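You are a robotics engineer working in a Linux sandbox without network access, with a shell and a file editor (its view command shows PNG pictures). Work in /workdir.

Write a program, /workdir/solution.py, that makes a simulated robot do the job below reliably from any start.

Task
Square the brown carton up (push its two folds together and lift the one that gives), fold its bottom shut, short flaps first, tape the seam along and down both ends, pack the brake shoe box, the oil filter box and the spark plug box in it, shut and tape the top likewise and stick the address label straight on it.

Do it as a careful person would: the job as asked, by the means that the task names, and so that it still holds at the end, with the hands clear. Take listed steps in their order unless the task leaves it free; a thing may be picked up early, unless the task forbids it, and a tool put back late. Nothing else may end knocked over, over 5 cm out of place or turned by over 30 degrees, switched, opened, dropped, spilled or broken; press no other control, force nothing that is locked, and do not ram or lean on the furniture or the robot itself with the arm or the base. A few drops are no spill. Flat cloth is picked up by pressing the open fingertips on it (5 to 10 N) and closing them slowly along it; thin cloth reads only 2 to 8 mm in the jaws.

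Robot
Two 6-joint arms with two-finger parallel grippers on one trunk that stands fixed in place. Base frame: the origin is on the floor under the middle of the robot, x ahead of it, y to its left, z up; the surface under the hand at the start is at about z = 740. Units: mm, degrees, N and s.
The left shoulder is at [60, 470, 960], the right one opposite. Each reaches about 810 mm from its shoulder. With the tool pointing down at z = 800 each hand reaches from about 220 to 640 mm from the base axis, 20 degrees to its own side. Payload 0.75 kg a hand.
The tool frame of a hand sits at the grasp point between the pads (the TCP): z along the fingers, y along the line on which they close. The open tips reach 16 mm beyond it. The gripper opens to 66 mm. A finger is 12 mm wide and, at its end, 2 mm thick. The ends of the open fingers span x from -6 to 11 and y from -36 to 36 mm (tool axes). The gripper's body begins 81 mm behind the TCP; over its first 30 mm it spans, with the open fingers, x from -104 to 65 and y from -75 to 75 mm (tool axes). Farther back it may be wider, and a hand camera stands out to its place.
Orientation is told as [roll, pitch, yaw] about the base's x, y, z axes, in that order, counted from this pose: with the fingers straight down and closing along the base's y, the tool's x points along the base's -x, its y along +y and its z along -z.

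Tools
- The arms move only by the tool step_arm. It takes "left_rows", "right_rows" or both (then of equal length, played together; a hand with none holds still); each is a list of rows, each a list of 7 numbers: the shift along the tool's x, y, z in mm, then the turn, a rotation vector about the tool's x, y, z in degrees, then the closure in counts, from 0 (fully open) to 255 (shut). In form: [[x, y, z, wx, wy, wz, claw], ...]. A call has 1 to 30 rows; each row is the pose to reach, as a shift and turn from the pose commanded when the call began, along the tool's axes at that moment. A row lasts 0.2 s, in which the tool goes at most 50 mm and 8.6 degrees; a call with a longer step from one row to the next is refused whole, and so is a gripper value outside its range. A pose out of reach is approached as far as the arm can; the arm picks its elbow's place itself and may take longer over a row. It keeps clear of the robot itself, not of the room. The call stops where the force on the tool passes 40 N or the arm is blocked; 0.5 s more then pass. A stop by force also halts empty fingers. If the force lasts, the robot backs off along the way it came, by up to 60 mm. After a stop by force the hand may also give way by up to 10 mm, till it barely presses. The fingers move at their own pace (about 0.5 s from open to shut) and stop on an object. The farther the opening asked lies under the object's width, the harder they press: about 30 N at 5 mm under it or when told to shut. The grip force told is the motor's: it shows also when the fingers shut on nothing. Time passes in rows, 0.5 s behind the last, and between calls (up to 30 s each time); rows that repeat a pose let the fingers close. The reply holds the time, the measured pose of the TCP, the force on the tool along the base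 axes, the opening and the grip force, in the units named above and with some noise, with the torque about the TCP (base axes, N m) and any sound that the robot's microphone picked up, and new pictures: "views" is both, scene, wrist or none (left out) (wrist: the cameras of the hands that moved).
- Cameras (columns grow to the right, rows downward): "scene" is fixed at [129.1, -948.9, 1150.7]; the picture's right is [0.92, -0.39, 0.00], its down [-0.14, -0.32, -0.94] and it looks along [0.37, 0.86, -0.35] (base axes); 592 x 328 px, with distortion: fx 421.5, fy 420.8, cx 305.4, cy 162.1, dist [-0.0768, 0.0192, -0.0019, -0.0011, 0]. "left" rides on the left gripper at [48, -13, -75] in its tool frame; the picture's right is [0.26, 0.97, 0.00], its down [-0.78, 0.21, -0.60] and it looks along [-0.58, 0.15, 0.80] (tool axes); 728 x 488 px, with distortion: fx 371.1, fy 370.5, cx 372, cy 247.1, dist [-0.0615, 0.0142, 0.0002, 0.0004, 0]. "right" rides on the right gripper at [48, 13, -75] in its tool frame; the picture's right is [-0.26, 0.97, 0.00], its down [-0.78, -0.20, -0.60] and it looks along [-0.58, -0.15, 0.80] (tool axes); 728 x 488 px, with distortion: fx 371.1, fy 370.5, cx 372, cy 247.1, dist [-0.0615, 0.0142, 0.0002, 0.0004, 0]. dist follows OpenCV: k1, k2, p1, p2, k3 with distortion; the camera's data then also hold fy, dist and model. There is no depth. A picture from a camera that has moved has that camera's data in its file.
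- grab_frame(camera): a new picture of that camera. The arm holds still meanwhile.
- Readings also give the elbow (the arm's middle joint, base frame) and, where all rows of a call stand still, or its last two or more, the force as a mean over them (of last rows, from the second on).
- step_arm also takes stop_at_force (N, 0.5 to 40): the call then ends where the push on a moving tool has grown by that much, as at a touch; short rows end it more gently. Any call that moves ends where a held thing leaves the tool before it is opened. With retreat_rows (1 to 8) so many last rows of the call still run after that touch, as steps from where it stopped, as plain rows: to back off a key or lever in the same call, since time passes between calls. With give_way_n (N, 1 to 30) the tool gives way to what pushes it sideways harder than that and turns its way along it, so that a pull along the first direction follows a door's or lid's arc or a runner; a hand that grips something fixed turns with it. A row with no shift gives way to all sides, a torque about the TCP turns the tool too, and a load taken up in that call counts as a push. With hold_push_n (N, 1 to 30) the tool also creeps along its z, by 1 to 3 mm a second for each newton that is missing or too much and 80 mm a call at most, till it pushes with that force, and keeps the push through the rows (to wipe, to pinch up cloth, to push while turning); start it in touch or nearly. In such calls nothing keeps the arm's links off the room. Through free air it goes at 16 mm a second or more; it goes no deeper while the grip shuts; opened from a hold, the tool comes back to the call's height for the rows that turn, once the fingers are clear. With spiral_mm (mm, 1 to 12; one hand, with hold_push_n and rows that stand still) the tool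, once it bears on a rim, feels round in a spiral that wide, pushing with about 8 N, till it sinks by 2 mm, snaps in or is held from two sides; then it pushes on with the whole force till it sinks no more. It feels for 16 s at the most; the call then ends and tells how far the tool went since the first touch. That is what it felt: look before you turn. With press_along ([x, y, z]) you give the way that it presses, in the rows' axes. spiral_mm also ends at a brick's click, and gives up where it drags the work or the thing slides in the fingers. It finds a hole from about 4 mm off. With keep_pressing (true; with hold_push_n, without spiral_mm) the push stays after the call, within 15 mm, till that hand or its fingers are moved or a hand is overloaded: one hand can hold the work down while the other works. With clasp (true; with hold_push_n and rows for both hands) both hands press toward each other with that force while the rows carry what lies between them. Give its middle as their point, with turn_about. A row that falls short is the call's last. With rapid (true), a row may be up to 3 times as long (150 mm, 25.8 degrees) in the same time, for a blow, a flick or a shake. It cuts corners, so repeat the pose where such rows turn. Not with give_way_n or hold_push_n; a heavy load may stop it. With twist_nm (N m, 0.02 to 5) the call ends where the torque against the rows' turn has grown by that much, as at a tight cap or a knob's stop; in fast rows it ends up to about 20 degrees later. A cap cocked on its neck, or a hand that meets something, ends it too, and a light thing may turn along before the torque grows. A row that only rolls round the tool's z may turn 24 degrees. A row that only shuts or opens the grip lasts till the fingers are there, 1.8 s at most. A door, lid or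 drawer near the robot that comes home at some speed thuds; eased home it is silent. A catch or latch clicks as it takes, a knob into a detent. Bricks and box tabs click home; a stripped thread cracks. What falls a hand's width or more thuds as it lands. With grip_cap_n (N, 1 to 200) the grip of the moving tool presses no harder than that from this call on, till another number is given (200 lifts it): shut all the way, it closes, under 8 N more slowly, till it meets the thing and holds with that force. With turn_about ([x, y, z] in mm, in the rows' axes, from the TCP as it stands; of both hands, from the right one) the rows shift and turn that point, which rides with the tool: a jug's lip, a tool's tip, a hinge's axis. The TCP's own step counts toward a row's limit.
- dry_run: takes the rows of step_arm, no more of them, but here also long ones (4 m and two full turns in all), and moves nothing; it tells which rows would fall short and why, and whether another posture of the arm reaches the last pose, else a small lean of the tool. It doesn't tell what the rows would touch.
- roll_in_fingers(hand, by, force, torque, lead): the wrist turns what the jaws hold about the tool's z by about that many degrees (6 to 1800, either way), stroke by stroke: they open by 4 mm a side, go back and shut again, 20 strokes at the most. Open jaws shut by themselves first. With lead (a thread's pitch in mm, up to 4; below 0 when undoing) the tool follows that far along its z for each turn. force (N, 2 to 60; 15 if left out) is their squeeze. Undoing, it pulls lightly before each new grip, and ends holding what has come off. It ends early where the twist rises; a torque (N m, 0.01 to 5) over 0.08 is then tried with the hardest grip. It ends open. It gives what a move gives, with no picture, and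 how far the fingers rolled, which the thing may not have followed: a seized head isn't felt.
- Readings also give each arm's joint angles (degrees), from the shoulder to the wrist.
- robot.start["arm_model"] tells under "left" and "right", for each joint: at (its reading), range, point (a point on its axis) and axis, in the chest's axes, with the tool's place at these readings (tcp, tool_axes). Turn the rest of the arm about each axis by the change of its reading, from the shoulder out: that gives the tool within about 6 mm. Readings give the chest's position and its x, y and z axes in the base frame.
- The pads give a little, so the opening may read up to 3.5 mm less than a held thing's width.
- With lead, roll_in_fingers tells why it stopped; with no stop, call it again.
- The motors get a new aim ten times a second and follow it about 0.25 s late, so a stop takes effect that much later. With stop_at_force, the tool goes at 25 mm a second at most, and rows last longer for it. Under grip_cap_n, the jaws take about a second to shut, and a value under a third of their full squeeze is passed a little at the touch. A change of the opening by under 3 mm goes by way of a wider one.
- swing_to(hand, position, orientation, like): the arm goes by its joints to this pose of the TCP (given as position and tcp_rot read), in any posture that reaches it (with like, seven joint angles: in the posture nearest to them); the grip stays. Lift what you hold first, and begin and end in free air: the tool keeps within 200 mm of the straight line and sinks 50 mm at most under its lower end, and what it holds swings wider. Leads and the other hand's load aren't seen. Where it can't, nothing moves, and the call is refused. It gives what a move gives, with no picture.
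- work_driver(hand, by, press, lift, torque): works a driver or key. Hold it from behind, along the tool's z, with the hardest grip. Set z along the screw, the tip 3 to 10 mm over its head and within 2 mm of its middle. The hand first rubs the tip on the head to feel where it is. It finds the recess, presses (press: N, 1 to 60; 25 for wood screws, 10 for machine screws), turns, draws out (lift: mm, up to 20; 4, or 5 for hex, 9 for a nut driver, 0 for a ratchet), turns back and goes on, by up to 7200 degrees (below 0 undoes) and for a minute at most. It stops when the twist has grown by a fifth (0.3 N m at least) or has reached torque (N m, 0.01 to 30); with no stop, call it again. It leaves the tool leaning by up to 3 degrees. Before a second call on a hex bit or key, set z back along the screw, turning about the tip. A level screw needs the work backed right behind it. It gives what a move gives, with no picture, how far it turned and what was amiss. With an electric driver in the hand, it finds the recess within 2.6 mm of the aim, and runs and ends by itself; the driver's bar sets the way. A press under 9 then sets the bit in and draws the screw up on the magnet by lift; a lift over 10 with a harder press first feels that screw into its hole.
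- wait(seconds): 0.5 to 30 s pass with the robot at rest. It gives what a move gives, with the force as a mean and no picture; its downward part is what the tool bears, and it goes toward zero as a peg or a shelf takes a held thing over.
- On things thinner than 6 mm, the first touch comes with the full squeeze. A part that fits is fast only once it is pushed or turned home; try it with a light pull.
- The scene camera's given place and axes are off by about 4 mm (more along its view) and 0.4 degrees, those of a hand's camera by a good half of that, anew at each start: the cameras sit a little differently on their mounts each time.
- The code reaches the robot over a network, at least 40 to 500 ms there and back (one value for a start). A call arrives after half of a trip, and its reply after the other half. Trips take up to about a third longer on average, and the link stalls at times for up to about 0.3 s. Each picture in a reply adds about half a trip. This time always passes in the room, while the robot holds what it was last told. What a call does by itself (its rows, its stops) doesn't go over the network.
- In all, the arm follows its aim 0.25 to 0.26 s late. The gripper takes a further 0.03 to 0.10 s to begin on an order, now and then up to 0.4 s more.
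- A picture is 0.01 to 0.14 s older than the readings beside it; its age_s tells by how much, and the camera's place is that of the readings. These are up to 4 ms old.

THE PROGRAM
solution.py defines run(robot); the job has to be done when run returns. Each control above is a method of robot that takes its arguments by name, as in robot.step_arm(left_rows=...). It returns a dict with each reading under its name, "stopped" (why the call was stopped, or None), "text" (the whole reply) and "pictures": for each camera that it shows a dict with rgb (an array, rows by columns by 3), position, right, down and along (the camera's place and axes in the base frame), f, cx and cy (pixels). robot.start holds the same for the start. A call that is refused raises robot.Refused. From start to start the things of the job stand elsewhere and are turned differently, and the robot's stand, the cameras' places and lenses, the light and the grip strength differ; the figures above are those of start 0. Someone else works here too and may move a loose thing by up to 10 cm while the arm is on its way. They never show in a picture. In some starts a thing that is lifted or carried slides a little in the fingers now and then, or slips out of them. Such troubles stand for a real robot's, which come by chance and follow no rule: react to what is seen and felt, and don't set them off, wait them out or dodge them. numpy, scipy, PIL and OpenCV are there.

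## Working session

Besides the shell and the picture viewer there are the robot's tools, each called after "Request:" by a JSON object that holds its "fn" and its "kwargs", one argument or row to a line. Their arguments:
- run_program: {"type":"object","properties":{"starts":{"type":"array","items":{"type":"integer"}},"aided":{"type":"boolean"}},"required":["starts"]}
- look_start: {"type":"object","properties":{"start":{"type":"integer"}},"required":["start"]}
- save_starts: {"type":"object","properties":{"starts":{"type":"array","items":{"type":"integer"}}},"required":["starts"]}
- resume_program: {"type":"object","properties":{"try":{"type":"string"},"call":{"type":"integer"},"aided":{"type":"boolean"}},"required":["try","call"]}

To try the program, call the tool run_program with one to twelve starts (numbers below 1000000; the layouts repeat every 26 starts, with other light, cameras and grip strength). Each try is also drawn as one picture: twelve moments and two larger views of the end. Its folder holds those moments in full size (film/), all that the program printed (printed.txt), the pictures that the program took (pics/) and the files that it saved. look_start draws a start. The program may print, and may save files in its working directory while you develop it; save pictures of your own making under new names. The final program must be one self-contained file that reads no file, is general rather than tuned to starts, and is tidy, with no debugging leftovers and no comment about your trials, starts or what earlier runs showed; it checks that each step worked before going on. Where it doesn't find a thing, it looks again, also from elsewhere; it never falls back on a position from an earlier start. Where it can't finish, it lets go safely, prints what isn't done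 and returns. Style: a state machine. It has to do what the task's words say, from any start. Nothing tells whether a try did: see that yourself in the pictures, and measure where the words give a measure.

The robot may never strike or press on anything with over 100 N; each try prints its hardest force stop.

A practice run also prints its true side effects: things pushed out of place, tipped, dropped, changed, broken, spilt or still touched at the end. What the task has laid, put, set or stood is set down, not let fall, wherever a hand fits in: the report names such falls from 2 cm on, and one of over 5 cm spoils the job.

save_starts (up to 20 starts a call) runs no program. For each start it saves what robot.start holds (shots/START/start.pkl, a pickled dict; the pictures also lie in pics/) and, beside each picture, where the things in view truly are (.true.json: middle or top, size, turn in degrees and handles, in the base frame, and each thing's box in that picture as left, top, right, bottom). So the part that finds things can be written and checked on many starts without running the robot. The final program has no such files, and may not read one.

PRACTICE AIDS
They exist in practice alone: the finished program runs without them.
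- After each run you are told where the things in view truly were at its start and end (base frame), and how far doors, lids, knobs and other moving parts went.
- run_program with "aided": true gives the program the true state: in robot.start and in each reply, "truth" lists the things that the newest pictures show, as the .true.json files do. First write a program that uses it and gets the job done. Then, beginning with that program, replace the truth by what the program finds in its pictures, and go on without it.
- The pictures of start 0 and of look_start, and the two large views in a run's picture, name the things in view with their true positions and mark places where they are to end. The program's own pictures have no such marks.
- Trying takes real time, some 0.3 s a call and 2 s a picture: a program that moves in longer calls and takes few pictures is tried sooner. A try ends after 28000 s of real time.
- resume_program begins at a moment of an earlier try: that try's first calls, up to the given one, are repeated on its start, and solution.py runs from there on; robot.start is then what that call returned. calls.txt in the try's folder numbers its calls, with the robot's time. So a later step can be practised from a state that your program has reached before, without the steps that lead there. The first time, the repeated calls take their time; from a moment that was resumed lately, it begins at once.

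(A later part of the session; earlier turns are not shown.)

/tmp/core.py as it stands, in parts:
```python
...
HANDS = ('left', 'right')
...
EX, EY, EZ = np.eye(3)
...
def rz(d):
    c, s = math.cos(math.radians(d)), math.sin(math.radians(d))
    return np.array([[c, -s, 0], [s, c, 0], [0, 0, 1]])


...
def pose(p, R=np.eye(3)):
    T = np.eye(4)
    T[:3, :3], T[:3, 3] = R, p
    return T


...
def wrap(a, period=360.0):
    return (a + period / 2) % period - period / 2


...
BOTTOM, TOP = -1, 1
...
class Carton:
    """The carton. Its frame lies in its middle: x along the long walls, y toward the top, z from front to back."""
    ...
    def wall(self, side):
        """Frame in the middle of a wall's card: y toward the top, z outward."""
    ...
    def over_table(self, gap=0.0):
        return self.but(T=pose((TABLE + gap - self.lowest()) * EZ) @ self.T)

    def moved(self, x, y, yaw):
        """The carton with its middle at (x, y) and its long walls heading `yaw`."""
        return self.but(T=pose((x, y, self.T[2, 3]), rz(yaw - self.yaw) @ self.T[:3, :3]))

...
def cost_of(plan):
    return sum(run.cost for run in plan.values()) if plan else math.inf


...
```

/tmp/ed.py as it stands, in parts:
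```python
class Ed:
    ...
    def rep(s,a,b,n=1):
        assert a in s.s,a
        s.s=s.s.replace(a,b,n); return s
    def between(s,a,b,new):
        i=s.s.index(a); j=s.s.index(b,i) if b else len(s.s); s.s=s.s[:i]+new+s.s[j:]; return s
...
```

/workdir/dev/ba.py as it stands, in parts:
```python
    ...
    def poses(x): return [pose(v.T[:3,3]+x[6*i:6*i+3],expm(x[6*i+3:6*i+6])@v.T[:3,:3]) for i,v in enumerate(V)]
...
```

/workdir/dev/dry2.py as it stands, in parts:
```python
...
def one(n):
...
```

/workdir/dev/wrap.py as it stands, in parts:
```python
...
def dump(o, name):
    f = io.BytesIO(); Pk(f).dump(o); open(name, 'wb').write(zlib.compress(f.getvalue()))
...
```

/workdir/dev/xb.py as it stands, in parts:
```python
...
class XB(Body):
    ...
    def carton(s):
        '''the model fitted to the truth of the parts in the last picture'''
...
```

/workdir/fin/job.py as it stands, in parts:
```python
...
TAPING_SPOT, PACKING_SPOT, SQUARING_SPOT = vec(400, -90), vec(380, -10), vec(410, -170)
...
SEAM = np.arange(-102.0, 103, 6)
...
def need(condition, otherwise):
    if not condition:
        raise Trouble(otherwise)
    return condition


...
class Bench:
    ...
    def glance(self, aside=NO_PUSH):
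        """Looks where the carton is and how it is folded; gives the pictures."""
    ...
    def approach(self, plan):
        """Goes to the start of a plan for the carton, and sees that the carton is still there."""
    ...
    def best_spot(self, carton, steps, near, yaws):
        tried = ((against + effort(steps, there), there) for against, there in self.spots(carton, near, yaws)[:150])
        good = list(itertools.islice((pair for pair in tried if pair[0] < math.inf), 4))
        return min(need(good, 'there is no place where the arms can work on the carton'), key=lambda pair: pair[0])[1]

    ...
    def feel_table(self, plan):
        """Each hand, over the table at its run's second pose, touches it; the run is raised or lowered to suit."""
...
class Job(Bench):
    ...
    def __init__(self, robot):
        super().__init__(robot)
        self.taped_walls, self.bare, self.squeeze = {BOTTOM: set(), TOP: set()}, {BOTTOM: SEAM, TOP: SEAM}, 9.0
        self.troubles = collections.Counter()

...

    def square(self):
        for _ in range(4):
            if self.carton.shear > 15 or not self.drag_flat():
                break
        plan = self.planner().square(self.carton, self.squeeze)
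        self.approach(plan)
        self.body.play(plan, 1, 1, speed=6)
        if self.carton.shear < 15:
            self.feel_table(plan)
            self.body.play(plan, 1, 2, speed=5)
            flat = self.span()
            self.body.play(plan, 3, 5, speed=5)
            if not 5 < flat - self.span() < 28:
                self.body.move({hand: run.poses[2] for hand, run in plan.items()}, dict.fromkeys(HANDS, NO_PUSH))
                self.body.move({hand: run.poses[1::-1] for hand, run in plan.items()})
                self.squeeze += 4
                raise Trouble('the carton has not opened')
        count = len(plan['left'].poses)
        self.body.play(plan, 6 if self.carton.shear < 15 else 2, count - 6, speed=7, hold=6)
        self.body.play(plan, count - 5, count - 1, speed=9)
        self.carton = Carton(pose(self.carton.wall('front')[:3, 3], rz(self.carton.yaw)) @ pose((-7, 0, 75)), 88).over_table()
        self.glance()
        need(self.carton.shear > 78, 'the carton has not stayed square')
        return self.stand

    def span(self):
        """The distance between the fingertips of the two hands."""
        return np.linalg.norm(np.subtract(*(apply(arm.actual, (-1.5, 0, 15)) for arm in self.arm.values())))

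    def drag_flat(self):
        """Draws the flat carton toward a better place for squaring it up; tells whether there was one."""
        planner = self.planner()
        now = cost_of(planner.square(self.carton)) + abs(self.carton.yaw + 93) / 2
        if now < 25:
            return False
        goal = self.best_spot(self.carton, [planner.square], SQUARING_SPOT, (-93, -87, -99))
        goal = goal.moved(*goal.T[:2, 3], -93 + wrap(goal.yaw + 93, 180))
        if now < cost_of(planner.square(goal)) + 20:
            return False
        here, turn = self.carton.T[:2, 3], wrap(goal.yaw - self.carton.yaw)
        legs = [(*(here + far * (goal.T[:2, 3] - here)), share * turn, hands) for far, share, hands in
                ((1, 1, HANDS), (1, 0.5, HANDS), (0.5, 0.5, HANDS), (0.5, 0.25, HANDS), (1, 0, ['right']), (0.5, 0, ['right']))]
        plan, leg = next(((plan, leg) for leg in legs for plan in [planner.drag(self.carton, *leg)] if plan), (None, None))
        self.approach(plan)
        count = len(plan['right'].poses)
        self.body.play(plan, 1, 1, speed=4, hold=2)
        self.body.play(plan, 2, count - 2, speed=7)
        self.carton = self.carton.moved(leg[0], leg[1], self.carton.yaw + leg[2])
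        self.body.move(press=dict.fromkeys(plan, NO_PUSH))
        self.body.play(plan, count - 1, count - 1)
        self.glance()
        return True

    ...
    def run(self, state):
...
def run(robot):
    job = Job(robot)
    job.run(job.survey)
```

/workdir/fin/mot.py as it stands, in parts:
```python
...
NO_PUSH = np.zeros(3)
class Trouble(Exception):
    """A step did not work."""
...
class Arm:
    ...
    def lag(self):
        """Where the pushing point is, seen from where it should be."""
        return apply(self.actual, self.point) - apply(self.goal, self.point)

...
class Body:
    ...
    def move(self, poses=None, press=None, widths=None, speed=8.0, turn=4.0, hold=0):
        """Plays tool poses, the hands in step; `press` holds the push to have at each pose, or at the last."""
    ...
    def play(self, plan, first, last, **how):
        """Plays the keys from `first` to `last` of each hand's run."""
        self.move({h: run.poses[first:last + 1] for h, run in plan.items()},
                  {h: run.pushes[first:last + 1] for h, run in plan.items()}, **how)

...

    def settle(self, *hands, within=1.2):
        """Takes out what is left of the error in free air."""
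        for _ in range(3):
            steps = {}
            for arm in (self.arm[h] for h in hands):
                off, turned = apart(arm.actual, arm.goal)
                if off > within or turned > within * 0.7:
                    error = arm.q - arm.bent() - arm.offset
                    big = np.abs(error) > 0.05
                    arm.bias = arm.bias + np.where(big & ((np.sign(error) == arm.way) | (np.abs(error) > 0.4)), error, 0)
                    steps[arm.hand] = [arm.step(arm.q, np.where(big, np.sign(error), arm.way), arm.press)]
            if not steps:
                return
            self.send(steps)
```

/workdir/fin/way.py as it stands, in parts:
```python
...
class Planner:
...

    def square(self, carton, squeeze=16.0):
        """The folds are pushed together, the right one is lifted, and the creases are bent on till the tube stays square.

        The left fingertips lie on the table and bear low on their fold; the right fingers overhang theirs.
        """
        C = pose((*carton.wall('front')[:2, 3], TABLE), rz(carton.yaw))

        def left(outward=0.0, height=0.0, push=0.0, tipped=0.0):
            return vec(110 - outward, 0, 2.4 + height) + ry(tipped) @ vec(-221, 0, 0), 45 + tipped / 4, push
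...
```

```bash
cd /workdir; cat fin/eye.py fin/obj.py; sed -n '/^class Carton/,$p' fin/geo.py
```

```text
# Joint angles from which the hands' cameras see the table from many sides.
SURVEY = {'left': [(14, 7, 119, -52, 70, -62), (-9, 10, 116, -58, 50, -116), (-69, 24, 82, 14, 58, -107),
                   (-45, 50, 37, 6, 110, 42), (-66, 50, 42, 31, 95, 127), (-67, 22, 96, 57, 34, 105)],
          'right': [(34, 28, 82, -33, 99, -70), (54, 42, 57, -37, 100, -98), (47, 47, 44, 3, 103, 91),
                    (62, 42, 49, -6, 85, 84), (36, 16, 113, 87, 24, 81), (-60, 7, 125, 49, 81, 19)]}
UNSEEN = [part((100, 900), (-900, 900), (TABLE, 830)), part((570, 900), (-550, 150), (TABLE, 1005))]

# How far the unknowns may be off. An arm: joints, camera (shift, turn), shoulder (shift, tilt). Then the fixed camera.
ARM_DOUBT, SCENE_DOUBT = [2.5] * 6 + [0.4] * 3 + [0.3] * 3 + [4, 3, 2, 0.35, 0.35], [4, 4, 7, 0.4, 0.4, 0.4]
UNKNOWNS = {'left': slice(0, 17), 'right': slice(17, 34), 'scene': slice(34, 40)}


class Eyes:
    """The three cameras, and what they tell about the robot's own errors."""

    def __init__(self, body):
        self.body, self.errors = body, np.zeros(40)
        self.mount, self.grey, self.clear = dict(CAMERA), {}, {}

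    def look(self, camera):
        view = View(camera, self.body.call('grab_frame', camera=camera)['pictures'][camera])
        view.robot = solids([part((-400, 160), (-700, 700), (800, 833))])
        for hand, arm in self.body.arm.items():
            if hand == camera:
                view.q, view.open = arm.bent(), arm.width > OPEN - 3
            else:
                view.robot += solids(arm.blocks())
        return self.prepare(view)

    def prepare(self, view):
        """Gives a picture its camera's true pose, its colours and the part that the fingers leave free."""
        view.T = self.place(view, self.errors[UNKNOWNS[view.camera]])
        view.colours, view.free = Colours(view.rgb, self.grey.get(view.camera)), np.zeros((view.h, view.w), np.float32)
        view.free[4:-4, 4:-4] = 1
        if view.camera in self.clear:
            view.free *= self.clear[view.camera] if view.open else self.beside_fingers([view])
        return view

    @staticmethod
    def beside_fingers(views):
        dark = (np.mean([view.colours['dark'] for view in views], 0) > 0.8).astype(np.uint8)
        dark[:100] = 0
        return 1 - cv2.dilate(cv2.morphologyEx(dark, cv2.MORPH_OPEN, np.ones((7, 7))), np.ones((9, 9)))

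    @staticmethod
    def shoulder(hand, errors):
        return SHOULDER[hand] @ pose(errors[12:15], expm((*errors[15:17], 0)))

    def place(self, view, errors):
        if view.camera == 'scene':
            return view.told @ pose(errors[:3], expm(errors[3:]))
        tool = fk(self.shoulder(view.camera, errors), view.q + errors[:6])
        return tool @ self.mount[view.camera] @ pose(errors[6:9], expm(errors[9:12]))

    def learn_cameras(self, views):
        """Each camera's colour cast and, for the hands, its place against the fingertips and their outline."""
        for camera in UNKNOWNS:
            own = [view for view in views if view.camera == camera]
            self.grey[camera] = np.median([view.colours.grey for view in own], 0)
            if camera in HANDS:
                self.mount[camera] = pose(camera_shift(camera, own)) @ CAMERA[camera]
                self.clear[camera] = self.beside_fingers(own)
        for view in views:
            self.prepare(view)

    def calibrate(self, views, things, reaches, spacing):
        """Fits the robot's errors and the things' places together, so that all pictures agree; gives the share that does."""
        first, count = dict(things), len(self.errors)
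        shape = functools.lru_cache(64)(lambda name, *x: first[name].at(shifted(first[name].T, x)).shape())
        place = functools.lru_cache(64)(lambda view, *x: self.place(view, np.array(x)))
        fit = Fit(views, lambda x: sum((shape(name, *d) for name, d in zip(first, x[count:].reshape(-1, 3))), []),
                  ARM_DOUBT * 2 + SCENE_DOUBT + [40, 40, 10] * len(first), (), reaches, spacing,
                  np.append(self.errors, np.zeros(3 * len(first))), lambda view, x: place(view, *x[UNKNOWNS[view.camera]]))
        self.errors = fit.x[:count]
        for name, d in zip(first, fit.x[count:].reshape(-1, 3)):
            things[name] = first[name].at(shifted(first[name].T, d))
        for hand, arm in self.body.arm.items():
            errors = self.errors[UNKNOWNS[hand]]
            arm.q = arm.q - arm.offset + errors[:6]
            arm.shoulder, arm.offset = self.shoulder(hand, errors), errors[:6]
            arm.goal = fk(arm.shoulder, arm.q)
        return fit.support


def locate(views, thing, around=(), radius=0.0, turns_tried=(0,), step=8.0):
    """The thing where the pictures show it, within a radius of where it is thought to be, and the fit that says so."""
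    def shapes(start):
        return lambda x: start.at(shifted(start.T, x)).shape()

    if radius:
        thing = thing.at(shifted(thing.T, hunt(views, shapes(thing), radius, turns_tried, around, step)))
    fit = Fit(views, shapes(thing), [20, 20, 10], around, spacing=4.0)
    return thing.at(shifted(thing.T, fit.x)), fit


def find_box(views, box, around=(), barred=(), level=TABLE):
    middle = thickest(views, box.colour, level + box.size[2], box.size[1] + 10, barred)
    return locate(views, box.at(pose((*middle, level))), around, 32, range(0, 180, 15), 5)


def find_gun(views):
    roll = thickest(views, 'tape', TABLE + 53, 100)
    tries = [locate(views, GUN.at(pose((*roll, TABLE), rz(yaw)) @ pose((-40, -8, 0))), (), 60, (-20, -10, 0, 10, 20))
             for yaw in (0, 45, -45)]
    return max(tries, key=lambda found: found[1].count)


def find_feeder(views):
    middles = itertools.product((480, 620), (-60, 80, 220))
    tries = [locate(views, FEEDER.at(pose((*middle, TABLE), rz(-90))), (), 100, range(-40, 41, 10)) for middle in middles]
    return max(tries, key=lambda found: found[1].count * found[1].support)


def find_line(views, middles, yaws, reach, judge):
    """The straight line on the table, as a frame with x across it, whose two sides `judge` likes best; and its score."""
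    along, best = np.linspace(-reach, reach, 26), (None, -np.inf)
    for yaw in yaws:
        line, score = middles[:, None] + along[:, None] * rz(yaw)[:, 1], 0.0
        for view in views:
            near, far = (view.project(line + side * 5 * rz(yaw)[:, 0]) for side in (-1, 1))
            rise = np.log((sample(view.colours.light, far) + 0.01) / (sample(view.colours.light, near) + 0.01))
            grey = view.colours['paper'] * view.free
            score += judge(np.clip(rise / 0.15, -1, 1) * sample(grey, near), sample(grey, far), sample(view.free, far))
        if score.max() > best[1]:
            best = (pose(middles[score.argmax()], rz(yaw)), score.max())
    return best


def find_leaflet(views):
    """The leaflet, from the straight edge beyond which the table turns brighter."""
    middles = np.array(list(itertools.product(np.arange(500, 860, 3.0), np.arange(-330, 0, 60.0), [TABLE])))
    foot, score = find_line(views, middles, range(-20, 21, 2), 200, lambda rise, grey, free: (rise * grey).sum(1))
    return LEAFLET.at(foot) if score > 8 else None


def find_table(views):
    """The table's near and left edges, as frames with x pointing off the table."""
    def judge(rise, grey, free):
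        return np.abs((rise * free).sum(1))

    near = np.array([(x, -50, TABLE) for x in np.arange(140, 380, 4.0)])
    left = np.array([(450, y, TABLE) for y in np.arange(250, 640, 4.0)])
    return [find_line(views, near, range(168, 193), 300, judge)[0], find_line(views, left, range(78, 103), 170, judge)[0]]


def fit_carton(views, carton, around, radius=0.0):
    """The carton's place, squareness and open flaps as the pictures show them."""
    flat = carton.shear < 10
    loose = [] if flat else [flap for flap, angle in carton.flaps.items() if angle < 70 and flap[1] * carton.T[2, 1] > -0.5]

    def built(x):
        flaps = {flap: carton.flaps[flap] + turn for flap, turn in zip(loose, x[4:])}
        return carton.but(shifted(carton.T, x), carton.shear + x[3] * (not flat), flaps).over_table()

    def shape(x):
        return solids(built(x).blocks(), 'card+tape')

    if radius:
        shift = hunt(views, lambda x: shape(np.append(x, 0)), radius, range(-40, 41, 10), around, 10)
        carton = carton.but(T=shifted(carton.T, shift))
    fit = Fit(views, shape, [25, 25, 10, 4] + [8] * len(loose), around, (30, 18, 10, 6, 4), 7.0)
    return built(fit.x), fit


def other_ways(carton):
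    """The carton opened by other amounts while its flaps are straight, and tipped on other sides once it is square."""
    front = pose(carton.wall('front')[:3, 3], rz(carton.yaw))
    if carton.T[2, 2] > 0.9:
        yield from (Carton(front @ pose(ry(-shear) @ vec(75, 0, 0)), shear) for shear in (2, 88, 30, 60))
    else:
        yield carton
    if carton.shear > 60:
        yield from (carton.but(carton.T @ pose(0 * EX, expm(tip))) for tip in (90 * EX, -90 * EX, 90 * EY, -90 * EY, 180 * EX))


def find_carton(views, carton, around):
    """The carton where it is thought to be, else wherever it has got to and however it has come to lie."""
    best = fit_carton(views, carton, around)
    for way in other_ways(carton):
        if best[1].support > 0.66:
            break
        best = max(best, fit_carton(views, way.over_table(), around, 150), key=lambda pair: pair[1].support * math.sqrt(pair[1].count))
    return best


def tape_at(views, face, points):
    """Whether tape lies at these points of the seam's frame: its colour is much stronger than that of the card beside it."""
    found = np.zeros(len(points), bool)
    for view in views:
        px = view.project(apply(face, points[:, None] + np.outer((-12, 12, -45, 45), EY)))
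        strength, on_card = sample(view.colours.strength, px), sample(view.free * view.colours['card+tape'], px).min(1) > 0.5
        faces_camera = (points[:, 2] == 0) | (apply(inv(face), view.T[:3, 3])[0] > 160)
        found |= on_card & faces_camera & (strength[:, :2].min(1) > 1.45 * strength[:, 2:].max(1))
    return found


def fit_hold(view, tool, width, hold, doubt):
    """How the gun sits in the right hand, from that hand's picture."""
    view.free = np.ones((view.h, view.w), np.float32)
    view.colours.smooth = 70 * np.log(cv2.GaussianBlur(view.colours.smooth, (0, 0), 1.2) + 6)
    finger = ((9, 0, 16), (9, 2, 16), (-2, 0, 16), (-2, 2, 16), (27, 30, -45), (27, 6, -45), (-20, 6, -45), (-20, 30, -45))
    fingers = [(tool, Solid([(x, side * (width / 2 + y), z) for x, y, z in finger]), None) for side in (-1, 1)]

    def shape(x):
        return GUN.at(tool @ gun_in_hand(hold + x)).shape()

    starts = [vec(0, 0, 0, hang, play) * np.array(doubt) for hang in (0, -1, 1) for play in (0, -1, 1)]
    fit = max((Fit([view], shape, doubt, fingers, (40, 25, 14, 8, 5), 1.0, start) for start in starts), key=lambda fit: fit.count)
    return hold + fit.x, fit


class Thing:
    """Something that stands on a level: its frame, the solids that show in pictures and the boxes that it fills."""

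    def __init__(self, T, looks, fills):
        self.T, self.looks, self.fills = T, looks, fills

    def at(self, T):
        thing = copy.copy(self)
        thing.T = T
        return thing

    def shape(self):
        return [(self.T @ T, solid, colour) for T, solid, colour in self.looks]

    def blocks(self):
        return [(self.T @ T, half) for T, half in self.fills]


def part(xs, ys, zs):
    return block(np.eye(4), xs, ys, zs)


class Box(Thing):
    def __init__(self, colour, length, width, height):
        x, y = (-length / 2, length / 2), (-width / 2, width / 2)
        looks = solids([part(x, y, (height * 0.6, height))], colour + '+white') + solids([part(x, y, (0, height * 0.6))])
        super().__init__(np.eye(4), looks, [part(x, y, (0, height))])
        self.colour, self.size = colour, vec(length, width, height)

    def tumbled(self):
        """The box as it lies on its two largest faces."""
        a, b, c = sorted(self.size, reverse=True)
        return [Box(self.colour, a, b, c), Box(self.colour, a, c, b)]


BOXES = {'brake shoe box': Box('red', 116, 54, 34), 'oil filter box': Box('green', 50, 50, 40),
         'spark plug box': Box('yellow', 86, 24, 24)}

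# The tape gun lies on its side: x toward its nose, z up. It runs along -y when its nose is down.
ROLLER, HANDLE_MIDDLE = vec(141, -51, 29), vec(-89.4, -16.3, 29)
GUN = Thing(np.eye(4),
            [(np.eye(4), drum(36.5, 10.2, 54.3, 6.3, 54), 'tape'), (np.eye(4), drum(36.5, 10.2, 35.4, 6.3, 55.5), 'red'),
             (np.eye(4), prism([(82, 32), (126, -45), (127, -44), (83, 33)], 5, 53), 'tape'),
             (pose(HANDLE_MIDDLE), brick(66.4, 10.2, 18.6, 7.8), 'red'),
             *solids([part((120, 156), (-64, -18), (4, 54)), part((-30, 120), (-48, 0), (0, 4)), part((-24, 0), (-32, 0), (4, 46))])],
            [part((-156, -22), (-27, -5), (10, 48)), part((-22, 94), (-46, 64), (0, 58)), part((94, 154), (-63, -15), (0, 54))])


def gun_in_hand(hold):
    """The gun's frame in tool axes. `hold`: where the handle is gripped (along, across, up), its hang and its play."""
    along, across, up, hang, play = hold
    return inv(pose((along, HANDLE_MIDDLE[1] + across + 0.3 * play, up), rz(-play) @ ry(-hang) @ DOWN))


# The label lies on its feeder and juts out toward -y.
LABEL_LENGTH, LABEL_WIDTH, LABEL = 114.0, 76.0, pose((0, -27, 75), rz(90))
FEEDER = Thing(np.eye(4), solids([part((-38, 38), (-84, 30), (74.5, 75))], 'paper') + solids([part((-59, 59), (-54, 58), (40, 74))], 'dark'),
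               [part((-60, 60), (-60, 60), (0, 75))])
JUTTING_LABEL = Thing(np.eye(4), [], [part((-38, 38), (-84, -58), (68, 78))])
STUCK_LABEL = Thing(np.eye(4), solids([part((-57, 57), (-38, 38), (0, 0.5))], 'paper'), [])

# The leaflet leans away from its lower edge, which runs along y.
LEAFLET = Thing(np.eye(4), [], [block(pose(0 * EX, ry(30)), (-5, 100), (-320, 320), (-10, 310))])
FLAT = Thing(np.eye(4), solids(Carton(pose(6.1 * EZ)).blocks(), 'card'), [])
class Carton:
    """The carton. Its frame lies in its middle: x along the long walls, y toward the top, z from front to back."""

    def __init__(self, T, shear=2.0, flaps=None):
        self.T, self.shear, self.walls = T, shear, {}
        self.flaps = {(side, end): 0.0 for side in SIDES for end in (BOTTOM, TOP)}
        self.flaps.update(flaps or {})

    def but(self, T=None, shear=None, flaps=None):
        return Carton(self.T if T is None else T, self.shear if shear is None else shear, {**self.flaps, **(flaps or {})})

    def wall(self, side):
        """Frame in the middle of a wall's card: y toward the top, z outward."""
        if side not in self.walls:
            u = ry(-self.shear) @ EX
            at, out = (-WIDE / 2 * u, -EZ) if side in LONG_SIDES else (LONG / 2 * EX, cross(EY, u))
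            sign = 1 if side in ('front', 'right') else -1
            self.walls[side] = self.T @ pose(sign * (at + 2 * out), aim(sign * out, EY))
        return self.walls[side]

    def flap(self, side, end, angle=None):
        """Frame on a flap's crease: y toward its free edge, z outward."""
        angle = self.flaps[side, end] if angle is None else angle
        crease = 50.8 if side in LONG_SIDES else 46.8
        return self.wall(side) @ pose((0, end * crease, 0), rz(90 - 90 * end) @ rx(-angle))

    def blocks(self, *without):
        """Its walls and flaps, leaving out the flaps named."""
        boxes = []
        for side in SIDES:
            half = LONG / 2 if side in LONG_SIDES else WIDE / 2
            boxes.append((self.wall(side), vec(half, TALL / 2, 1.5)))
            boxes += [(self.flap(side, end) @ pose(FLAP / 2 * EY), vec(half - 3, FLAP / 2, 1.5))
                      for end in (BOTTOM, TOP) if (side, end) not in without]
        return boxes

    def folded(self, sides, end, angle):
        return self.but(flaps={(side, end): angle for side in sides})

    def facing(self, hand, sides=SIDES):
        """The one of these walls that looks most toward the hand's side."""
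        return max(sides, key=lambda side: self.wall(side)[1, 2] * SHOULDER[hand][1, 3])

    def lowest(self):
        return min(T[2, 3] - np.abs(T[2, :3]) @ half for T, half in self.blocks())

    def contains(self, point):
        """Whether a point lies within its walls, at any height."""
        x, _, z = apply(inv(self.T), point)
        return self.shear > 60 and abs(self.T[2, 1]) > 0.9 and abs(x) < LONG / 2 and abs(z) < WIDE / 2

    def gap(self, blocks, within=60.0):
        """How far it is from these boxes and the robot's stand."""
        grid = np.array(list(itertools.product(np.linspace(-1, 1, 6), (-1, 0, 1), [0])))
        points = np.array([apply(T, grid * half) for T, half in self.blocks()])
        return distances(points, [*blocks, ROBOT_STAND], within, -np.inf).min()

    def over_table(self, gap=0.0):
        return self.but(T=pose((TABLE + gap - self.lowest()) * EZ) @ self.T)

    def moved(self, x, y, yaw):
        """The carton with its middle at (x, y) and its long walls heading `yaw`."""
        return self.but(T=pose((x, y, self.T[2, 3]), rz(yaw - self.yaw) @ self.T[:3, :3]))

    @property
    def yaw(self):
        return heading(self.T[:3, 0])


class Room:
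    """What one arm has to keep clear of."""

    def __init__(self, arm, blocks, width, held=()):
        self.arm, self.blocks = arm, list(blocks) + [ROBOT_STAND]
        self.balls = np.array([*hand_balls(width, 0), *held])

    def gap(self, q):
        T, P, _ = chain(self.arm.shoulder, q)
        points = np.vstack([apply(T, self.balls[:, :3]), P[2] + np.linspace(0, 1, 9)[:, None] * (P[3] - P[2])])
        return (distances(points, self.blocks, 70) - np.append(self.balls[:, 3], [38] * 9)).min()

    def way(self, start, goal, margin=18.0):
        """A clear path of joint angles, by two random trees that grow toward each other."""
        scale = vec(8, 8, 6, 3, 3.5, 1.5)
        ends = [(q, self.gap(q) - 2) for q in (start, goal)]

        def free(a, b):
            n = int(np.linalg.norm((b - a) * scale) / 14) + 1
            for k in np.argsort(np.arange(1, n + 1) * 0.618 % 1) + 1:
                q = a + (b - a) * k / n
                need = min([margin] + [gap + 0.12 * np.linalg.norm((q - end) * scale) for end, gap in ends])
                if slack(q - self.arm.offset) < 0.6 or self.gap(q) < need:
                    return False
            return True

        def tidy(path):
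            for _ in range(25):
                if len(path) > 2:
                    i, j = sorted(rng.choice(len(path), 2, replace=False))
                    if j > i + 1 and free(path[i], path[j]):
                        path = path[:i + 1] + path[j:]
            return path

        rng = np.random.default_rng(0)
        if free(start, goal):
            return [goal]
        trees = [[(start, None)], [(goal, None)]]
        for k in range(900):
            grown, other = trees[k % 2], trees[1 - k % 2]
            mix = start + rng.uniform(-0.1, 1.1) * (goal - start)
            aimed = mix + vec(0, -12, 0, 0, 0, 0) + rng.normal(0, 1, 6) * vec(12, 14, 16, 15, 15, 15) * (0.5 + k / 200)
            node = min(grown, key=lambda n: np.linalg.norm((n[0] - aimed) * scale))
            q = node[0] + (aimed - node[0]) * min(1, 110 / np.linalg.norm((aimed - node[0]) * scale))
            if not free(node[0], q):
                continue
            grown.append((q, node))
            near = min(other, key=lambda n: np.linalg.norm((n[0] - q) * scale))
            if free(q, near[0]):
                halves = [[], []]
                for half, n in zip(halves, (grown[-1], near)):
                    while n is not None:
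                        half.append(n[0])
                        n = n[1]
                return tidy(halves[k % 2][::-1] + halves[1 - k % 2])[1:]
        return None
```

```bash
cd /workdir; cat dev/dry2.py; cat dev/t_lab.py | head -40; cat dev/stop.py dev/last.sh; grep -E "^(layout|[0-9]+ )|TROUBLE|Not done" /tmp/dry.txt | cut -c1-160 | head -80
```

```text
# kinematic dry run with stubbed perception: dry2.py starts...
import sys,os,pickle,time,traceback,json,types
os.environ['OMP_NUM_THREADS']=os.environ['OPENBLAS_NUM_THREADS']='1'
for f in 'kin vis geo pln mot per cal obj eye way job'.split(): exec(compile(open(f'/workdir/fin/{f}.py').read(),f'/workdir/fin/{f}.py','exec'))
np.set_printoptions(suppress=True, precision=1, linewidth=200)
VERB='-v' in sys.argv
class Fake:
    class Refused(Exception): pass
    def __init__(s,n):
        s.start=pickle.load(open(f'/workdir/shots/{n}/start.pkl','rb')); s.n=s.pics=s.t=0
        s.T={h:read_pose(h,s.start) for h in HANDS}; s.q={h:joints(h,s.start) for h in HANDS}; s.w=dict(left=66,right=66)
    def reply(s):
        s.n+=1; r=dict(stopped=None,text='')
        for h in HANDS:
            r[h+'_position']=s.T[h][:3,3]; r[h+'_tcp_rot']=to_rpy(s.T[h][:3,:3]); r[h+'_gripper_width']=s.w[h]; r[h+'_joint angles']=np.insert(s.q[h]*SIGN[h],2,0)
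        return r
    def step_arm(s,left_rows=None,right_rows=None):
        for h,rows in (('left',left_rows),('right',right_rows)):
            if rows:
                a=s.job.arm[h]; T0=s.T[h]
                for r in rows:
                    s.T[h]=T0@pose(r[:3],expm(r[3:6])); q=ik(SHOULDER[h],s.T[h],s.q[h]); s.q[h]=s.q[h] if q is None else q
                s.w[h]=max(66*(1-rows[-1][6]/255),s.job.between if s.job.between and h==s.job.who else 0)
        s.t+=.2*len(left_rows or right_rows)+.8; return s.reply()
    def swing_to(s,hand,position,orientation,like):
        s.T[hand]=pose(position,from_rpy(orientation)); s.q[hand]=np.delete(like,2)*SIGN[hand]; return s.reply()
GOOD=types.SimpleNamespace(support=.9,count=99)
fit_carton=lambda v,k,a,r=0:(k,GOOD); locate=lambda v,t,*a:(t,GOOD); fit_hold=lambda v,T,w,h,d:(np.append(h[:4],h[4] or -3.5),GOOD)
tape_at=lambda v,f,P:(P[:,0]>-60)
Body.settle=lambda s,*a,**k:None; Body.hears=lambda s,x:True; Arm.lag=lambda s:np.zeros(3)
def look(s,c): s.body.robot.pics+=1
Eyes.look=look
def layout(n):
    T={}
    for c in ('left','right','scene'):
        d=json.load(open(f'/workdir/shots/{n}/pics/000_{c}.true.json'))
        for t in (d if isinstance(d,list) else d['things']): T[t['name']]=t
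    p=f'/workdir/dev/truth/{n}.pkl'
    if os.path.exists(p): T.update(pickle.load(open(p,'rb')))
    return T
class Dry(Job):
    between=who=None
    def survey(s):
        T=layout(s.n); P=lambda t,off=0:pose([*t['centre'][:2],740],rz(t['yaw']))@pose([off,0,0])
        s.carton=Carton(P(T['brown carton'],75)).over_table(); F=P(T['label feeder'])
        s.things={GUN_NAME:GUN.at(P(T['red tape gun'])),'label feeder':FEEDER.at(F),LABEL_NAME:JUTTING_LABEL.at(F),**{b:BOXES[b].at(P(T[b])) for b in BOXES}}
        if 'leaflet' in T: s.things['leaflet']=LEAFLET.at(P(T['leaflet'])@pose((0,-96,0),rz(90)))
        s.gun_left=s.gun_home=s.things[GUN_NAME].T; a,b=T.get('edges',(max(190,F[0,3]-320),F[1,3]+330))
        s.edges=[pose((a,0,740),rz(180)),pose((0,b,740),rz(90))]
        for h in HANDS: s.body.travel(h,PARK,UNSEEN,OPEN)
        return s.make_room
    def feel_table(s,plan): pass
    sp=0
    def span(s): s.sp-=12; return s.sp
    def close_in(s,name,hand,run):
        r=super().close_in(name,hand,run); s.between,s.who=(22 if name==GUN_NAME else BOXES[name].size[1]),hand
        if name in BOXES: s.line+=f'({name[0]}{hand[0]})'
        return r
    def sight(s,name,hand):
        if name in s.packed: T=inv(seam(s.carton))@s.thing(name).T; s.line+=f'<{T[0,3]:.0f},{T[1,3]:.0f},{heading(T[:3,0])%180:.0f}>'
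        s.between=None; return np.eye(4)
    def slide_to(s,g): s.line+=f'[slide {g.T[0,3]:.0f},{g.T[1,3]:.0f},{g.yaw:.0f}]'; super().slide_to(g)
    def drag_flat(s): r=super().drag_flat(); g=s.carton; s.line+=f'[drag {g.T[0,3]:.0f},{g.T[1,3]:.0f},{g.yaw:.0f}]'*r; return r
    def tip_over(s,*a): super().tip_over(*a); g=s.carton; s.line+=f'[to {g.T[0,3]:.0f},{g.T[1,3]:.0f},{g.yaw:.0f}]'
    def enter(s,state):
        t=time.time(); s.line+=' '+state.__name__[:7]
        try: return state()
        finally:
            if time.time()-t>25: s.line+=f'<{time.time()-t:.0f}s>'
def one(n):
    R=Fake(n); J=R.job=Dry(R); J.n=n; J.line=''; t=time.time(); st=J.survey
    try:
        while st: st=J.enter(st)
        J.line+=' OK'
    except Exception as e:
        tb=traceback.extract_tb(sys.exc_info()[2]); J.line+=f'\n   FAIL {e!r} '+'>'.join(f'{f.name}:{f.lineno}' for f in tb[2:])
        pickle.dump((J.carton.T,J.carton.flaps),open(f'/tmp/fail{n}.pkl','wb'))
    line=J.line.replace(' survey make_ro',' ').replace(' make_ro','').replace(' check_t','').replace(' fold_sh fold_lo tape',' F').replace(' turn tape','')
    print(n,line,f'| calls {R.n} pics {R.pics} sim {R.t:.0f} cpu {time.time()-t:.0f}',flush=True); return J
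if __name__=='__main__':
    from multiprocessing import Pool
    def job(n): one(n)
    with Pool(2) as p: p.map(job,[int(a) for a in sys.argv[1:] if a[0]!='-'],1)
import sys; sys.path.insert(0,'/workdir/dev'); sys.argv=sys.argv
exec(open('/workdir/dev/dry2.py').read().split("if __name__")[0])
def setup(n):
    R=Fake(n); J=R.job=Dry(R); J.n=n; J.line=''; J.survey(); return J
def upright(x,y,yaw):
    k=Carton(pose((x,y,800),rz(yaw)@rx(90)),90).folded(SIDES,TOP,90).folded(SIDES,BOTTOM,90).over_table(); assert k.T[2,1]>.9; return k
if __name__=='__main__':
  for n in map(int,sys.argv[1:]):
    J=setup(n); 
    for b in BOXES: J.things.pop(b)
    F=J.things['label feeder'].T; L=F@LABEL; print(n,'feeder',F[:3,3],heading(F[:3,0]),'label',L[:3,3],heading(L[:3,0]))
    k=upright(380,-170,-100); P=J.planner(LABEL_NAME)
    for hand in HANDS:
        for grip in itertools.product((0,-15,15,-30,30),(1,-1)):
            ks=[Key(label_grip(L,x,z,grip),P.blocks+k.blocks(),0,26) for x,z in ((-40,12),(-15,0),(17,0),(22,100))]
            q=[ik_all(J.arm[hand].shoulder,K.poses)[0] for K in ks]
            print(' ',hand,grip,[len(K.options(J.arm[hand])[0]) for K in ks],q[2].round())
STOP_AT=lambda s,n: n=='stand'
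#!/bin/bash
cd /workdir; date; d=$(ls -dt runs/* | head -1); echo $d; cut -c1-${1:-150} $d/out.txt | grep -v "fit_carton r150" | grep -v "#.* span" | head -${2:-50}
1  (bl)(sr)(sl) square[drag 410,-270,-109][drag 410,-270,-109][drag 410,-270,-109][drag 410,-270,-109]<30s>
0  (bl)(ol)(sl) square[drag 350,-270,-75][drag 350,-270,-93] stand[to 340,-150,-107] F turn[slide 340,-150,73] flip[to 340,-10,80] spread pack(bl)<-34,-5,90> pa
2  (sl) square[drag 330,-210,-87]<53s> stand[to 326,-128,-87] fold_sh[slide 400,-110,-107] fold_lo tape turn[slide 400,-110,73]<55s> flip<60s>
10  (bl) square[drag 350,-190,-93] stand[to 380,-110,-107] F turn[slide 400,-110,73] flip
12  (sl) square[drag 330,-130,-87]<67s> stand[to 400,-90,-87] fold_sh[slide 380,-90,-107]<26s> fold_lo tape turn[slide 400,-90,73] flip
13  (bl)
17  (bl)(sl) square[drag 330,-250,-87]<47s> stand[to 326,-168,-87] fold_sh[slide 360,-150,-107] fold_lo tape turn[slide 380,-150,73] flip
20  (bl)(ol) square[drag 410,-170,-93] stand[to 400,-90,-107] F
21  (bl)(ol)(sl) square[drag 425,-242,-42][drag 370,-210,-93] stand[to 380,-130,-107] F turn[slide 380,-130,79] flip[to 380,10,80] spread pack(bl)<-34,-5,90> pa
22  (ol)(sl) square[drag 450,-190,-93] stand[to 440,-70,-107] F turn[slide 440,-70,73] flip[to 420,30,80] spread pack(bl)<34,5,90> pack(ol)<-28,0,180> pack
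7  (bl)(sl) square[drag 350,-110,-93] stand[to 400,-90,-107] F turn[slide 400,-90,73] flip
9  (sl) square[drag 430,-190,-93] stand[to 440,-70,-107] F turn[slide 440,-70,73] flip[to 420,30,80] spread pack(bl)<34,5,90> pack(ol)<-28,25,90> pack(sl)<24,-5
11  (bl)(sl) square[drag 390,-110,-93] stand[to 400,-90,-107] F turn[slide 400,-90,73] flip[to 380,10,80] spread pack(bl)<34,5,90> pack(ol)<-28,0,90> pack(sl)<2
16  (ol)(sl) square[drag 350,-170,-93] stand[to 400,-90,-107] F turn[slide 400,-90,73] flip
```

```bash
cd /workdir; ls runs | tail -12; grep -h "drag_flat" runs/05[45]_start{0,3,5,7,12}/det.txt 2>/dev/null | grep -E "rows" | cut -c1-230 | head -24; cat dev/ed.py
```

```text
053_start7
053_start9
054_start0
054_start11
054_start7
054_start9
055_start10
055_start12
055_start5
055_start6
056_start5
057_start5
81 t190 <lambda>:2450>square:2055>drag_flat:2096>approach:1763>begin:1728>travel:715>call2:2400 rows16   | r at[ 469. -298.  778.] lag[-1.8  0.5 -0. ] p[0. 0. 0.] F[-8. -3.  3.] w0.0
83 t193 <lambda>:2450>square:2055>drag_flat:2098>move:663>call2:2400 rows10   | r at[ 467. -299.  753.] lag[-4.  -0.7  4.5] p[ 0.  0. -7.] F[-4. -3. 22.] w0.0
84 t198 <lambda>:2450>square:2055>drag_flat:2099>move:663>call2:2400 rows18   | r at[ 355. -269.  753.] lag[5.3 1.3 4.9] p[-3.9  0.9 -7. ] F[9. 0. 8.] w0.0
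85 t199 <lambda>:2450>square:2055>drag_flat:2101>move:663>call2:2400 rows5   | r at[ 355. -268.  753.] lag[4.6 1.8 5. ] p[0. 0. 0.] F[4. 2. 1.] w0.0
86 t200 <lambda>:2450>square:2055>drag_flat:2102>move:663>call2:2400 rows4   | r at[ 350. -271.  777.] lag[-0.2 -0.9 -0.7] p[0. 0. 0.] F[ 1. -1. -5.] w0.0
87 t204 <lambda>:2450>square:2055>drag_flat:2103>glance:1754>views_of:1748>begin:1728>travel:715>call2:2400 rows13   | l at[ 287. -117.  906.] lag[-0.8  0.5  0.3] p[0. 0. 0.] F[-5. 11. -1.] w66.1
88 t209 <lambda>:2450>square:2055>drag_flat:2103>glance:1754>views_of:1748>begin:1728>travel:715>call2:2400 rows21   | r at[ 295. -407.  921.] lag[0.3 0.7 0.7] p[0. 0. 0.] F[ 4. -1. -3.] w65.8
92 t219 <lambda>:2450>square:2055>drag_flat:2096>approach:1763>begin:1728>travel:715>call2:2400 rows22   | l at[ 329. -142.  781.] lag[ 2.6 -1.6  3.1] p[0. 0. 0.] F[-2.  5.  2.] w0.0
93 t222 <lambda>:2450>square:2055>drag_flat:2096>approach:1763>begin:1728>travel:715>call2:2400 rows13   | r at[ 399. -398.  778.] lag[-2.   0.9  0.2] p[0. 0. 0.] F[-6. -1.  2.] w0.0
95 t225 <lambda>:2450>square:2055>drag_flat:2098>move:663>call2:2400 rows10   | l at[ 327. -140.  751.] lag[1.1 0.5 2.9] p[ 0.  0. -7.] F[-4. 12. 13.] w0.0 | r at[ 398. -399.  752.] lag[-2.3  0.4  4.3] p[ 0.  0. -7.] F[-5. -1. 21.
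96 t228 <lambda>:2450>square:2055>drag_flat:2099>move:663>call2:2400 rows9   | l at[ 373. -132.  752.] lag[15.6  4.1  3.6] p[ 4.   0.6 -7. ] F[-6.  8.  9.] w0.0 | r at[ 351. -401.  753.] lag[7.6 3.9 5. ] p[-4.  -0.4 -7. ] F[10.  4
97 t229 <lambda>:2450>square:2055>drag_flat:2101>move:663>call2:2400 rows5   | l at[ 372. -132.  752.] lag[15.   3.3  4.1] p[0. 0. 0.] F[ 4. -3.  4.] w0.0 | r at[ 348. -401.  752.] lag[5.5 3.3 4.3] p[0. 0. 0.] F[5. 2. 2.] w0.0
98 t231 <lambda>:2450>square:2055>drag_flat:2102>move:663>call2:2400 rows4   | l at[ 362. -132.  777.] lag[ 5.   3.2 -1.6] p[0. 0. 0.] F[  8. -13.  -5.] w0.0 | r at[ 341. -404.  777.] lag[-2.   1.2 -0.8] p[0. 0. 0.] F[ 1.  0. -5.]
99 t236 <lambda>:2450>square:2055>drag_flat:2103>glance:1754>views_of:1748>begin:1728>travel:715>call2:2400 rows18   | l at[ 292. -132.  919.] lag[-1.  -0.  -1.6] p[0. 0. 0.] F[  5. -10.  -3.] w66.1
100 t240 <lambda>:2450>square:2055>drag_flat:2103>glance:1754>views_of:1748>begin:1728>travel:715>call2:2400 rows15   | r at[ 295. -407.  923.] lag[0.6 1.4 1.8] p[0. 0. 0.] F[ 4. -1. -0.] w66.1
188 t426 <lambda>:2450>square:2055>drag_flat:2096>approach:1763>begin:1728>travel:715>call2:2400 rows10   | l at[372. -43. 790.] lag[-1.3  0.2  0.8] p[0. 0. 0.] F[-7. 12.  1.] w0.0
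189 t429 <lambda>:2450>square:2055>drag_flat:2096>approach:1763>begin:1728>travel:715>call2:2400 rows11   | r at[ 307. -307.  790.] lag[-1.  -1.1  0.7] p[0. 0. 0.] F[-5. -3.  1.] w0.0
191 t431 <lambda>:2450>square:2055>drag_flat:2098>move:663>call2:2400 rows10   | l at[370. -39. 750.] lag[-3.5  4.7 -9.5] p[ 0.  0. -7.] F[-6. 10.  5.] w0.0 | r at[ 306. -308.  757.] lag[-2.6 -2.3 -2. ] p[ 0.  0. -7.] F[ 1. -0.  3
192 t435 <lambda>:2450>square:2055>drag_flat:2099>move:663>call2:2400 rows16   | l at[ 345. -137.  751.] lag[-12.3  -1.3  -8.1] p[-0.7 -3.9 -7. ] F[-6. 13.  6.] w0.0 | r at[ 339. -411.  756.] lag[-3.6 -6.2 -2.9] p[ 1.3 -3.8 -7. ] 
193 t437 <lambda>:2450>square:2055>drag_flat:2101>move:663>call2:2400 rows5   | l at[ 350. -138.  754.] lag[-7.3 -1.9 -4.9] p[0. 0. 0.] F[-5.  9.  1.] w0.0 | r at[ 340. -409.  757.] lag[-2.8 -3.7 -2.3] p[0. 0. 0.] F[-3. -2.  0.] w
194 t438 <lambda>:2450>square:2055>drag_flat:2102>move:663>call2:2400 rows4   | l at[ 352. -139.  790.] lag[-5.1 -3.3  0.3] p[0. 0. 0.] F[ 2. -3. -4.] w0.0 | r at[ 342. -408.  789.] lag[-1.3 -2.7 -0.3] p[0. 0. 0.] F[ 0. -1. -5.] w
195 t441 <lambda>:2450>square:2055>drag_flat:2103>glance:1754>views_of:1748>begin:1728>travel:715>call2:2400 rows10   | l at[ 309. -123.  932.] lag[ 1.9 -0.9  4.6] p[0. 0. 0.] F[ 2. -9. -1.] w65.8
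196 t445 <lambda>:2450>square:2055>drag_flat:2103>glance:1754>views_of:1748>begin:1728>travel:715>call2:2400 rows14   | r at[ 283. -400.  933.] lag[-1.8  0.6 -0.7] p[0. 0. 0.] F[3. 1. 1.] w66.1
200 t451 <lambda>:2450>square:2055>drag_flat:2096>approach:1763>begin:1728>travel:715>call2:2400 rows11   | l at[ 360. -107.  779.] lag[-0.2 -0.4  0.6] p[0. 0. 0.] F[ 2. -1.  3.] w0.0
class Ed:
    def __init__(s,f): s.f='/workdir/fin/'+f if '/' not in f else f; s.s=open(s.f).read()
    def rep(s,a,b,n=1):
        assert a in s.s,a
        s.s=s.s.replace(a,b,n); return s
    def between(s,a,b,new):
        i=s.s.index(a); j=s.s.index(b,i) if b else len(s.s); s.s=s.s[:i]+new+s.s[j:]; return s
    def __enter__(s): return s
    def __exit__(s,e,*a):
        if e is None: open(s.f,'w').write(s.s)
```

```bash
cd /workdir/dev; cat > /tmp/e.py <<'EOF'
from ed import Ed
with Ed('job.py') as e:
    e.between("    def square(self):","    def span(self):",'''    def square(self):
        for good_enough in (30, 45, 60, 90):
            if self.carton.shear > 15 or not self.drag_flat(good_enough):
                break
        plan = self.planner().square(self.carton, self.squeeze)
        self.approach(plan)
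        self.body.play(plan, 1, 1, speed=6)
        if self.carton.shear < 15:
            self.feel_table(plan)
        self.body.play(plan, 1, 2, speed=5)
        flat = self.span()
        self.body.play(plan, 3, 4, speed=5, hold=3)
        self.body.play(plan, 5, 5, speed=5)
        if self.carton.shear < 10 and flat - self.span() < 6:
            self.body.move({hand: run.poses[3] for hand, run in plan.items()}, {hand: run.pushes[5] for hand, run in plan.items()})
            self.body.move({hand: run.poses[0] for hand, run in plan.items()}, dict.fromkeys(HANDS, NO_PUSH))
            self.squeeze = min(self.squeeze + 3, 27)
            raise Trouble('the carton has not opened')
        self.body.play(plan, 6, 14, speed=7, hold=5)
        self.body.play(plan, 15, 19, speed=8)
        self.carton = Carton(pose(self.carton.wall('front')[:3, 3], rz(self.carton.yaw)) @ pose(75 * EZ), 86).over_table()
        self.glance()
        need(self.carton.shear > 76, 'the carton has not stayed square')
        return self.stand

''')
    e.rep("{BOTTOM: SEAM, TOP: SEAM}, 9.0","{BOTTOM: SEAM, TOP: SEAM}, 20.0")
    e.between("    def drag_flat(self):","        here, turn = self.carton.T[:2, 3], wrap(goal",'''    def drag_flat(self, good_enough):
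        """Draws the flat carton toward a better place for squaring it up; tells whether there was one."""
        planner = self.planner()
        now = cost_of(planner.square(self.carton)) + abs(self.carton.yaw + 93) / 2
        if now < good_enough:
            return False
        goal = self.best_spot(self.carton, [planner.square], SQUARING_SPOT, (-93, -87, -99))
        goal = goal.moved(*goal.T[:2, 3], -93 + wrap(goal.yaw + 93, 180))
        if now < cost_of(planner.square(goal)) + 15:
            return False
''')
    e.rep('''        self.body.play(plan, 2, count - 2, speed=7)
        self.carton = self.carton.moved(leg[0]''','''        self.body.play(plan, 2, count - 2, speed=7)
        self.body.catch_up(*plan)
        self.carton = self.carton.moved(leg[0]''')
with Ed('mot.py') as e:
    e.rep('''    def settle(self, *hands''','''    def catch_up(self, *hands):
        """Hands that slide something over the table go on by as much as they trail."""
        with contextlib.suppress(NoWay):
            self.move({h: pose(-np.clip(self.arm[h].lag(), -15, 15) * (1, 1, 0)) @ self.arm[h].goal for h in hands}, speed=5)

    def settle(self, *hands''')
with Ed('way.py') as e: e.rep("squeeze=16.0","squeeze=20.0")
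with Ed('/workdir/dev/dry2.py') as e:
    e.rep("def drag_flat(s): r=super().drag_flat()","def drag_flat(s,ok): r=super().drag_flat(ok)")
    e.rep("        pickle.dump((J.carton.T,J.carton.flaps),open(f'/tmp/fail{n}.pkl','wb'))\n","")
    e.rep("        t=time.time(); s.line+=' '+state.__name__[:7]\n","        t=time.time(); s.line+=' '+state.__name__[:7]; s.k=getattr(s,'k',0)+1; pickle.dump(s,open(f'/tmp/dj/{s.n}_{state.__name__}.pkl','wb'))\n")
EOF
python3 /tmp/e.py; mkdir -p /tmp/dj; sed -n '/^class Solid/,/^def /p' ../fin/per.py | head -30; (time timeout 500 python3 dry2.py 7 10) 2>&1 | cut -c1-400
```

```text
class Solid:
    """The convex solid that these corners span."""

    def __init__(self, corners):
        hull = ConvexHull(corners)
        planes, face = np.unique(hull.equations.round(6), axis=0, return_inverse=True)
        edges = np.array([(*np.delete(triangle, k), face[i], face[j]) for i, triangle in enumerate(hull.simplices)
                          for k, j in enumerate(hull.neighbors[i]) if face[i] < face[j]])
        self.normals, self.levels = planes[:, :3], -planes[:, 3]
        self.starts, self.ends, self.faces = hull.points[edges[:, 0]], hull.points[edges[:, 1]], edges[:, 2:]

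    def entry(self, T, eye, rays):
        """How far along each ray it is met; infinite where it is missed."""
        height = self.levels - self.normals @ apply(inv(T), eye)
        rate = rays @ T[:3, :3] @ self.normals.T + 1e-12
        at = height / rate
        first, last = np.where(rate < 0, at, 0).max(1), np.where(rate > 0, at, np.inf).min(1)
        return np.where(first < last, first, np.inf)

    def rim(self, eye, spacing):
        """Points on its outline as seen from the eye, and the outward direction at each."""
        facing = self.normals @ eye > self.levels
        edge = np.flatnonzero(facing[self.faces].sum(1) == 1)
        along = self.ends[edge] - self.starts[edge]
        count = np.floor(np.linalg.norm(along, axis=1) / spacing + edge * 0.618 % 1).astype(int)
        which = np.repeat(np.arange(len(edge)), count)
        share = (np.arange(count.sum()) - np.repeat(np.cumsum(count) - count, count) + 0.5) / count[which]
        points = self.starts[edge][which] + share[:, None] * along[which]
        out = np.cross(points - eye, along[which])
        out *= np.sign((out * self.normals[self.faces[edge][which]].sum(1)).sum(1))[:, None]
10  (bl) square[drag 370,-170,-93] stand[to 400,-110,-107] F turn[slide 400,-110,73] flip
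   FAIL Trouble('the arms find no way to do it') flip:573>tip_over:64>tip_over:197>approach:90>begin:54>need:12 | calls 141 pics 44 sim 466 cpu 35
7  (bl)(sl) square[drag 350,-110,-93] stand[to 400,-90,-107] F turn[slide 400,-90,73] flip[to 400,-90,73] spread[slide 380,10,80]
   FAIL NoWay('the left arm finds no clear way') spread:577>arrange:161>slide_to:62>slide_to:174>approach:90>begin:55>travel:197 | calls 163 pics 48 sim 543 cpu 48

real	0m48.270s
user	1m17.429s
sys	0m1.768s
```

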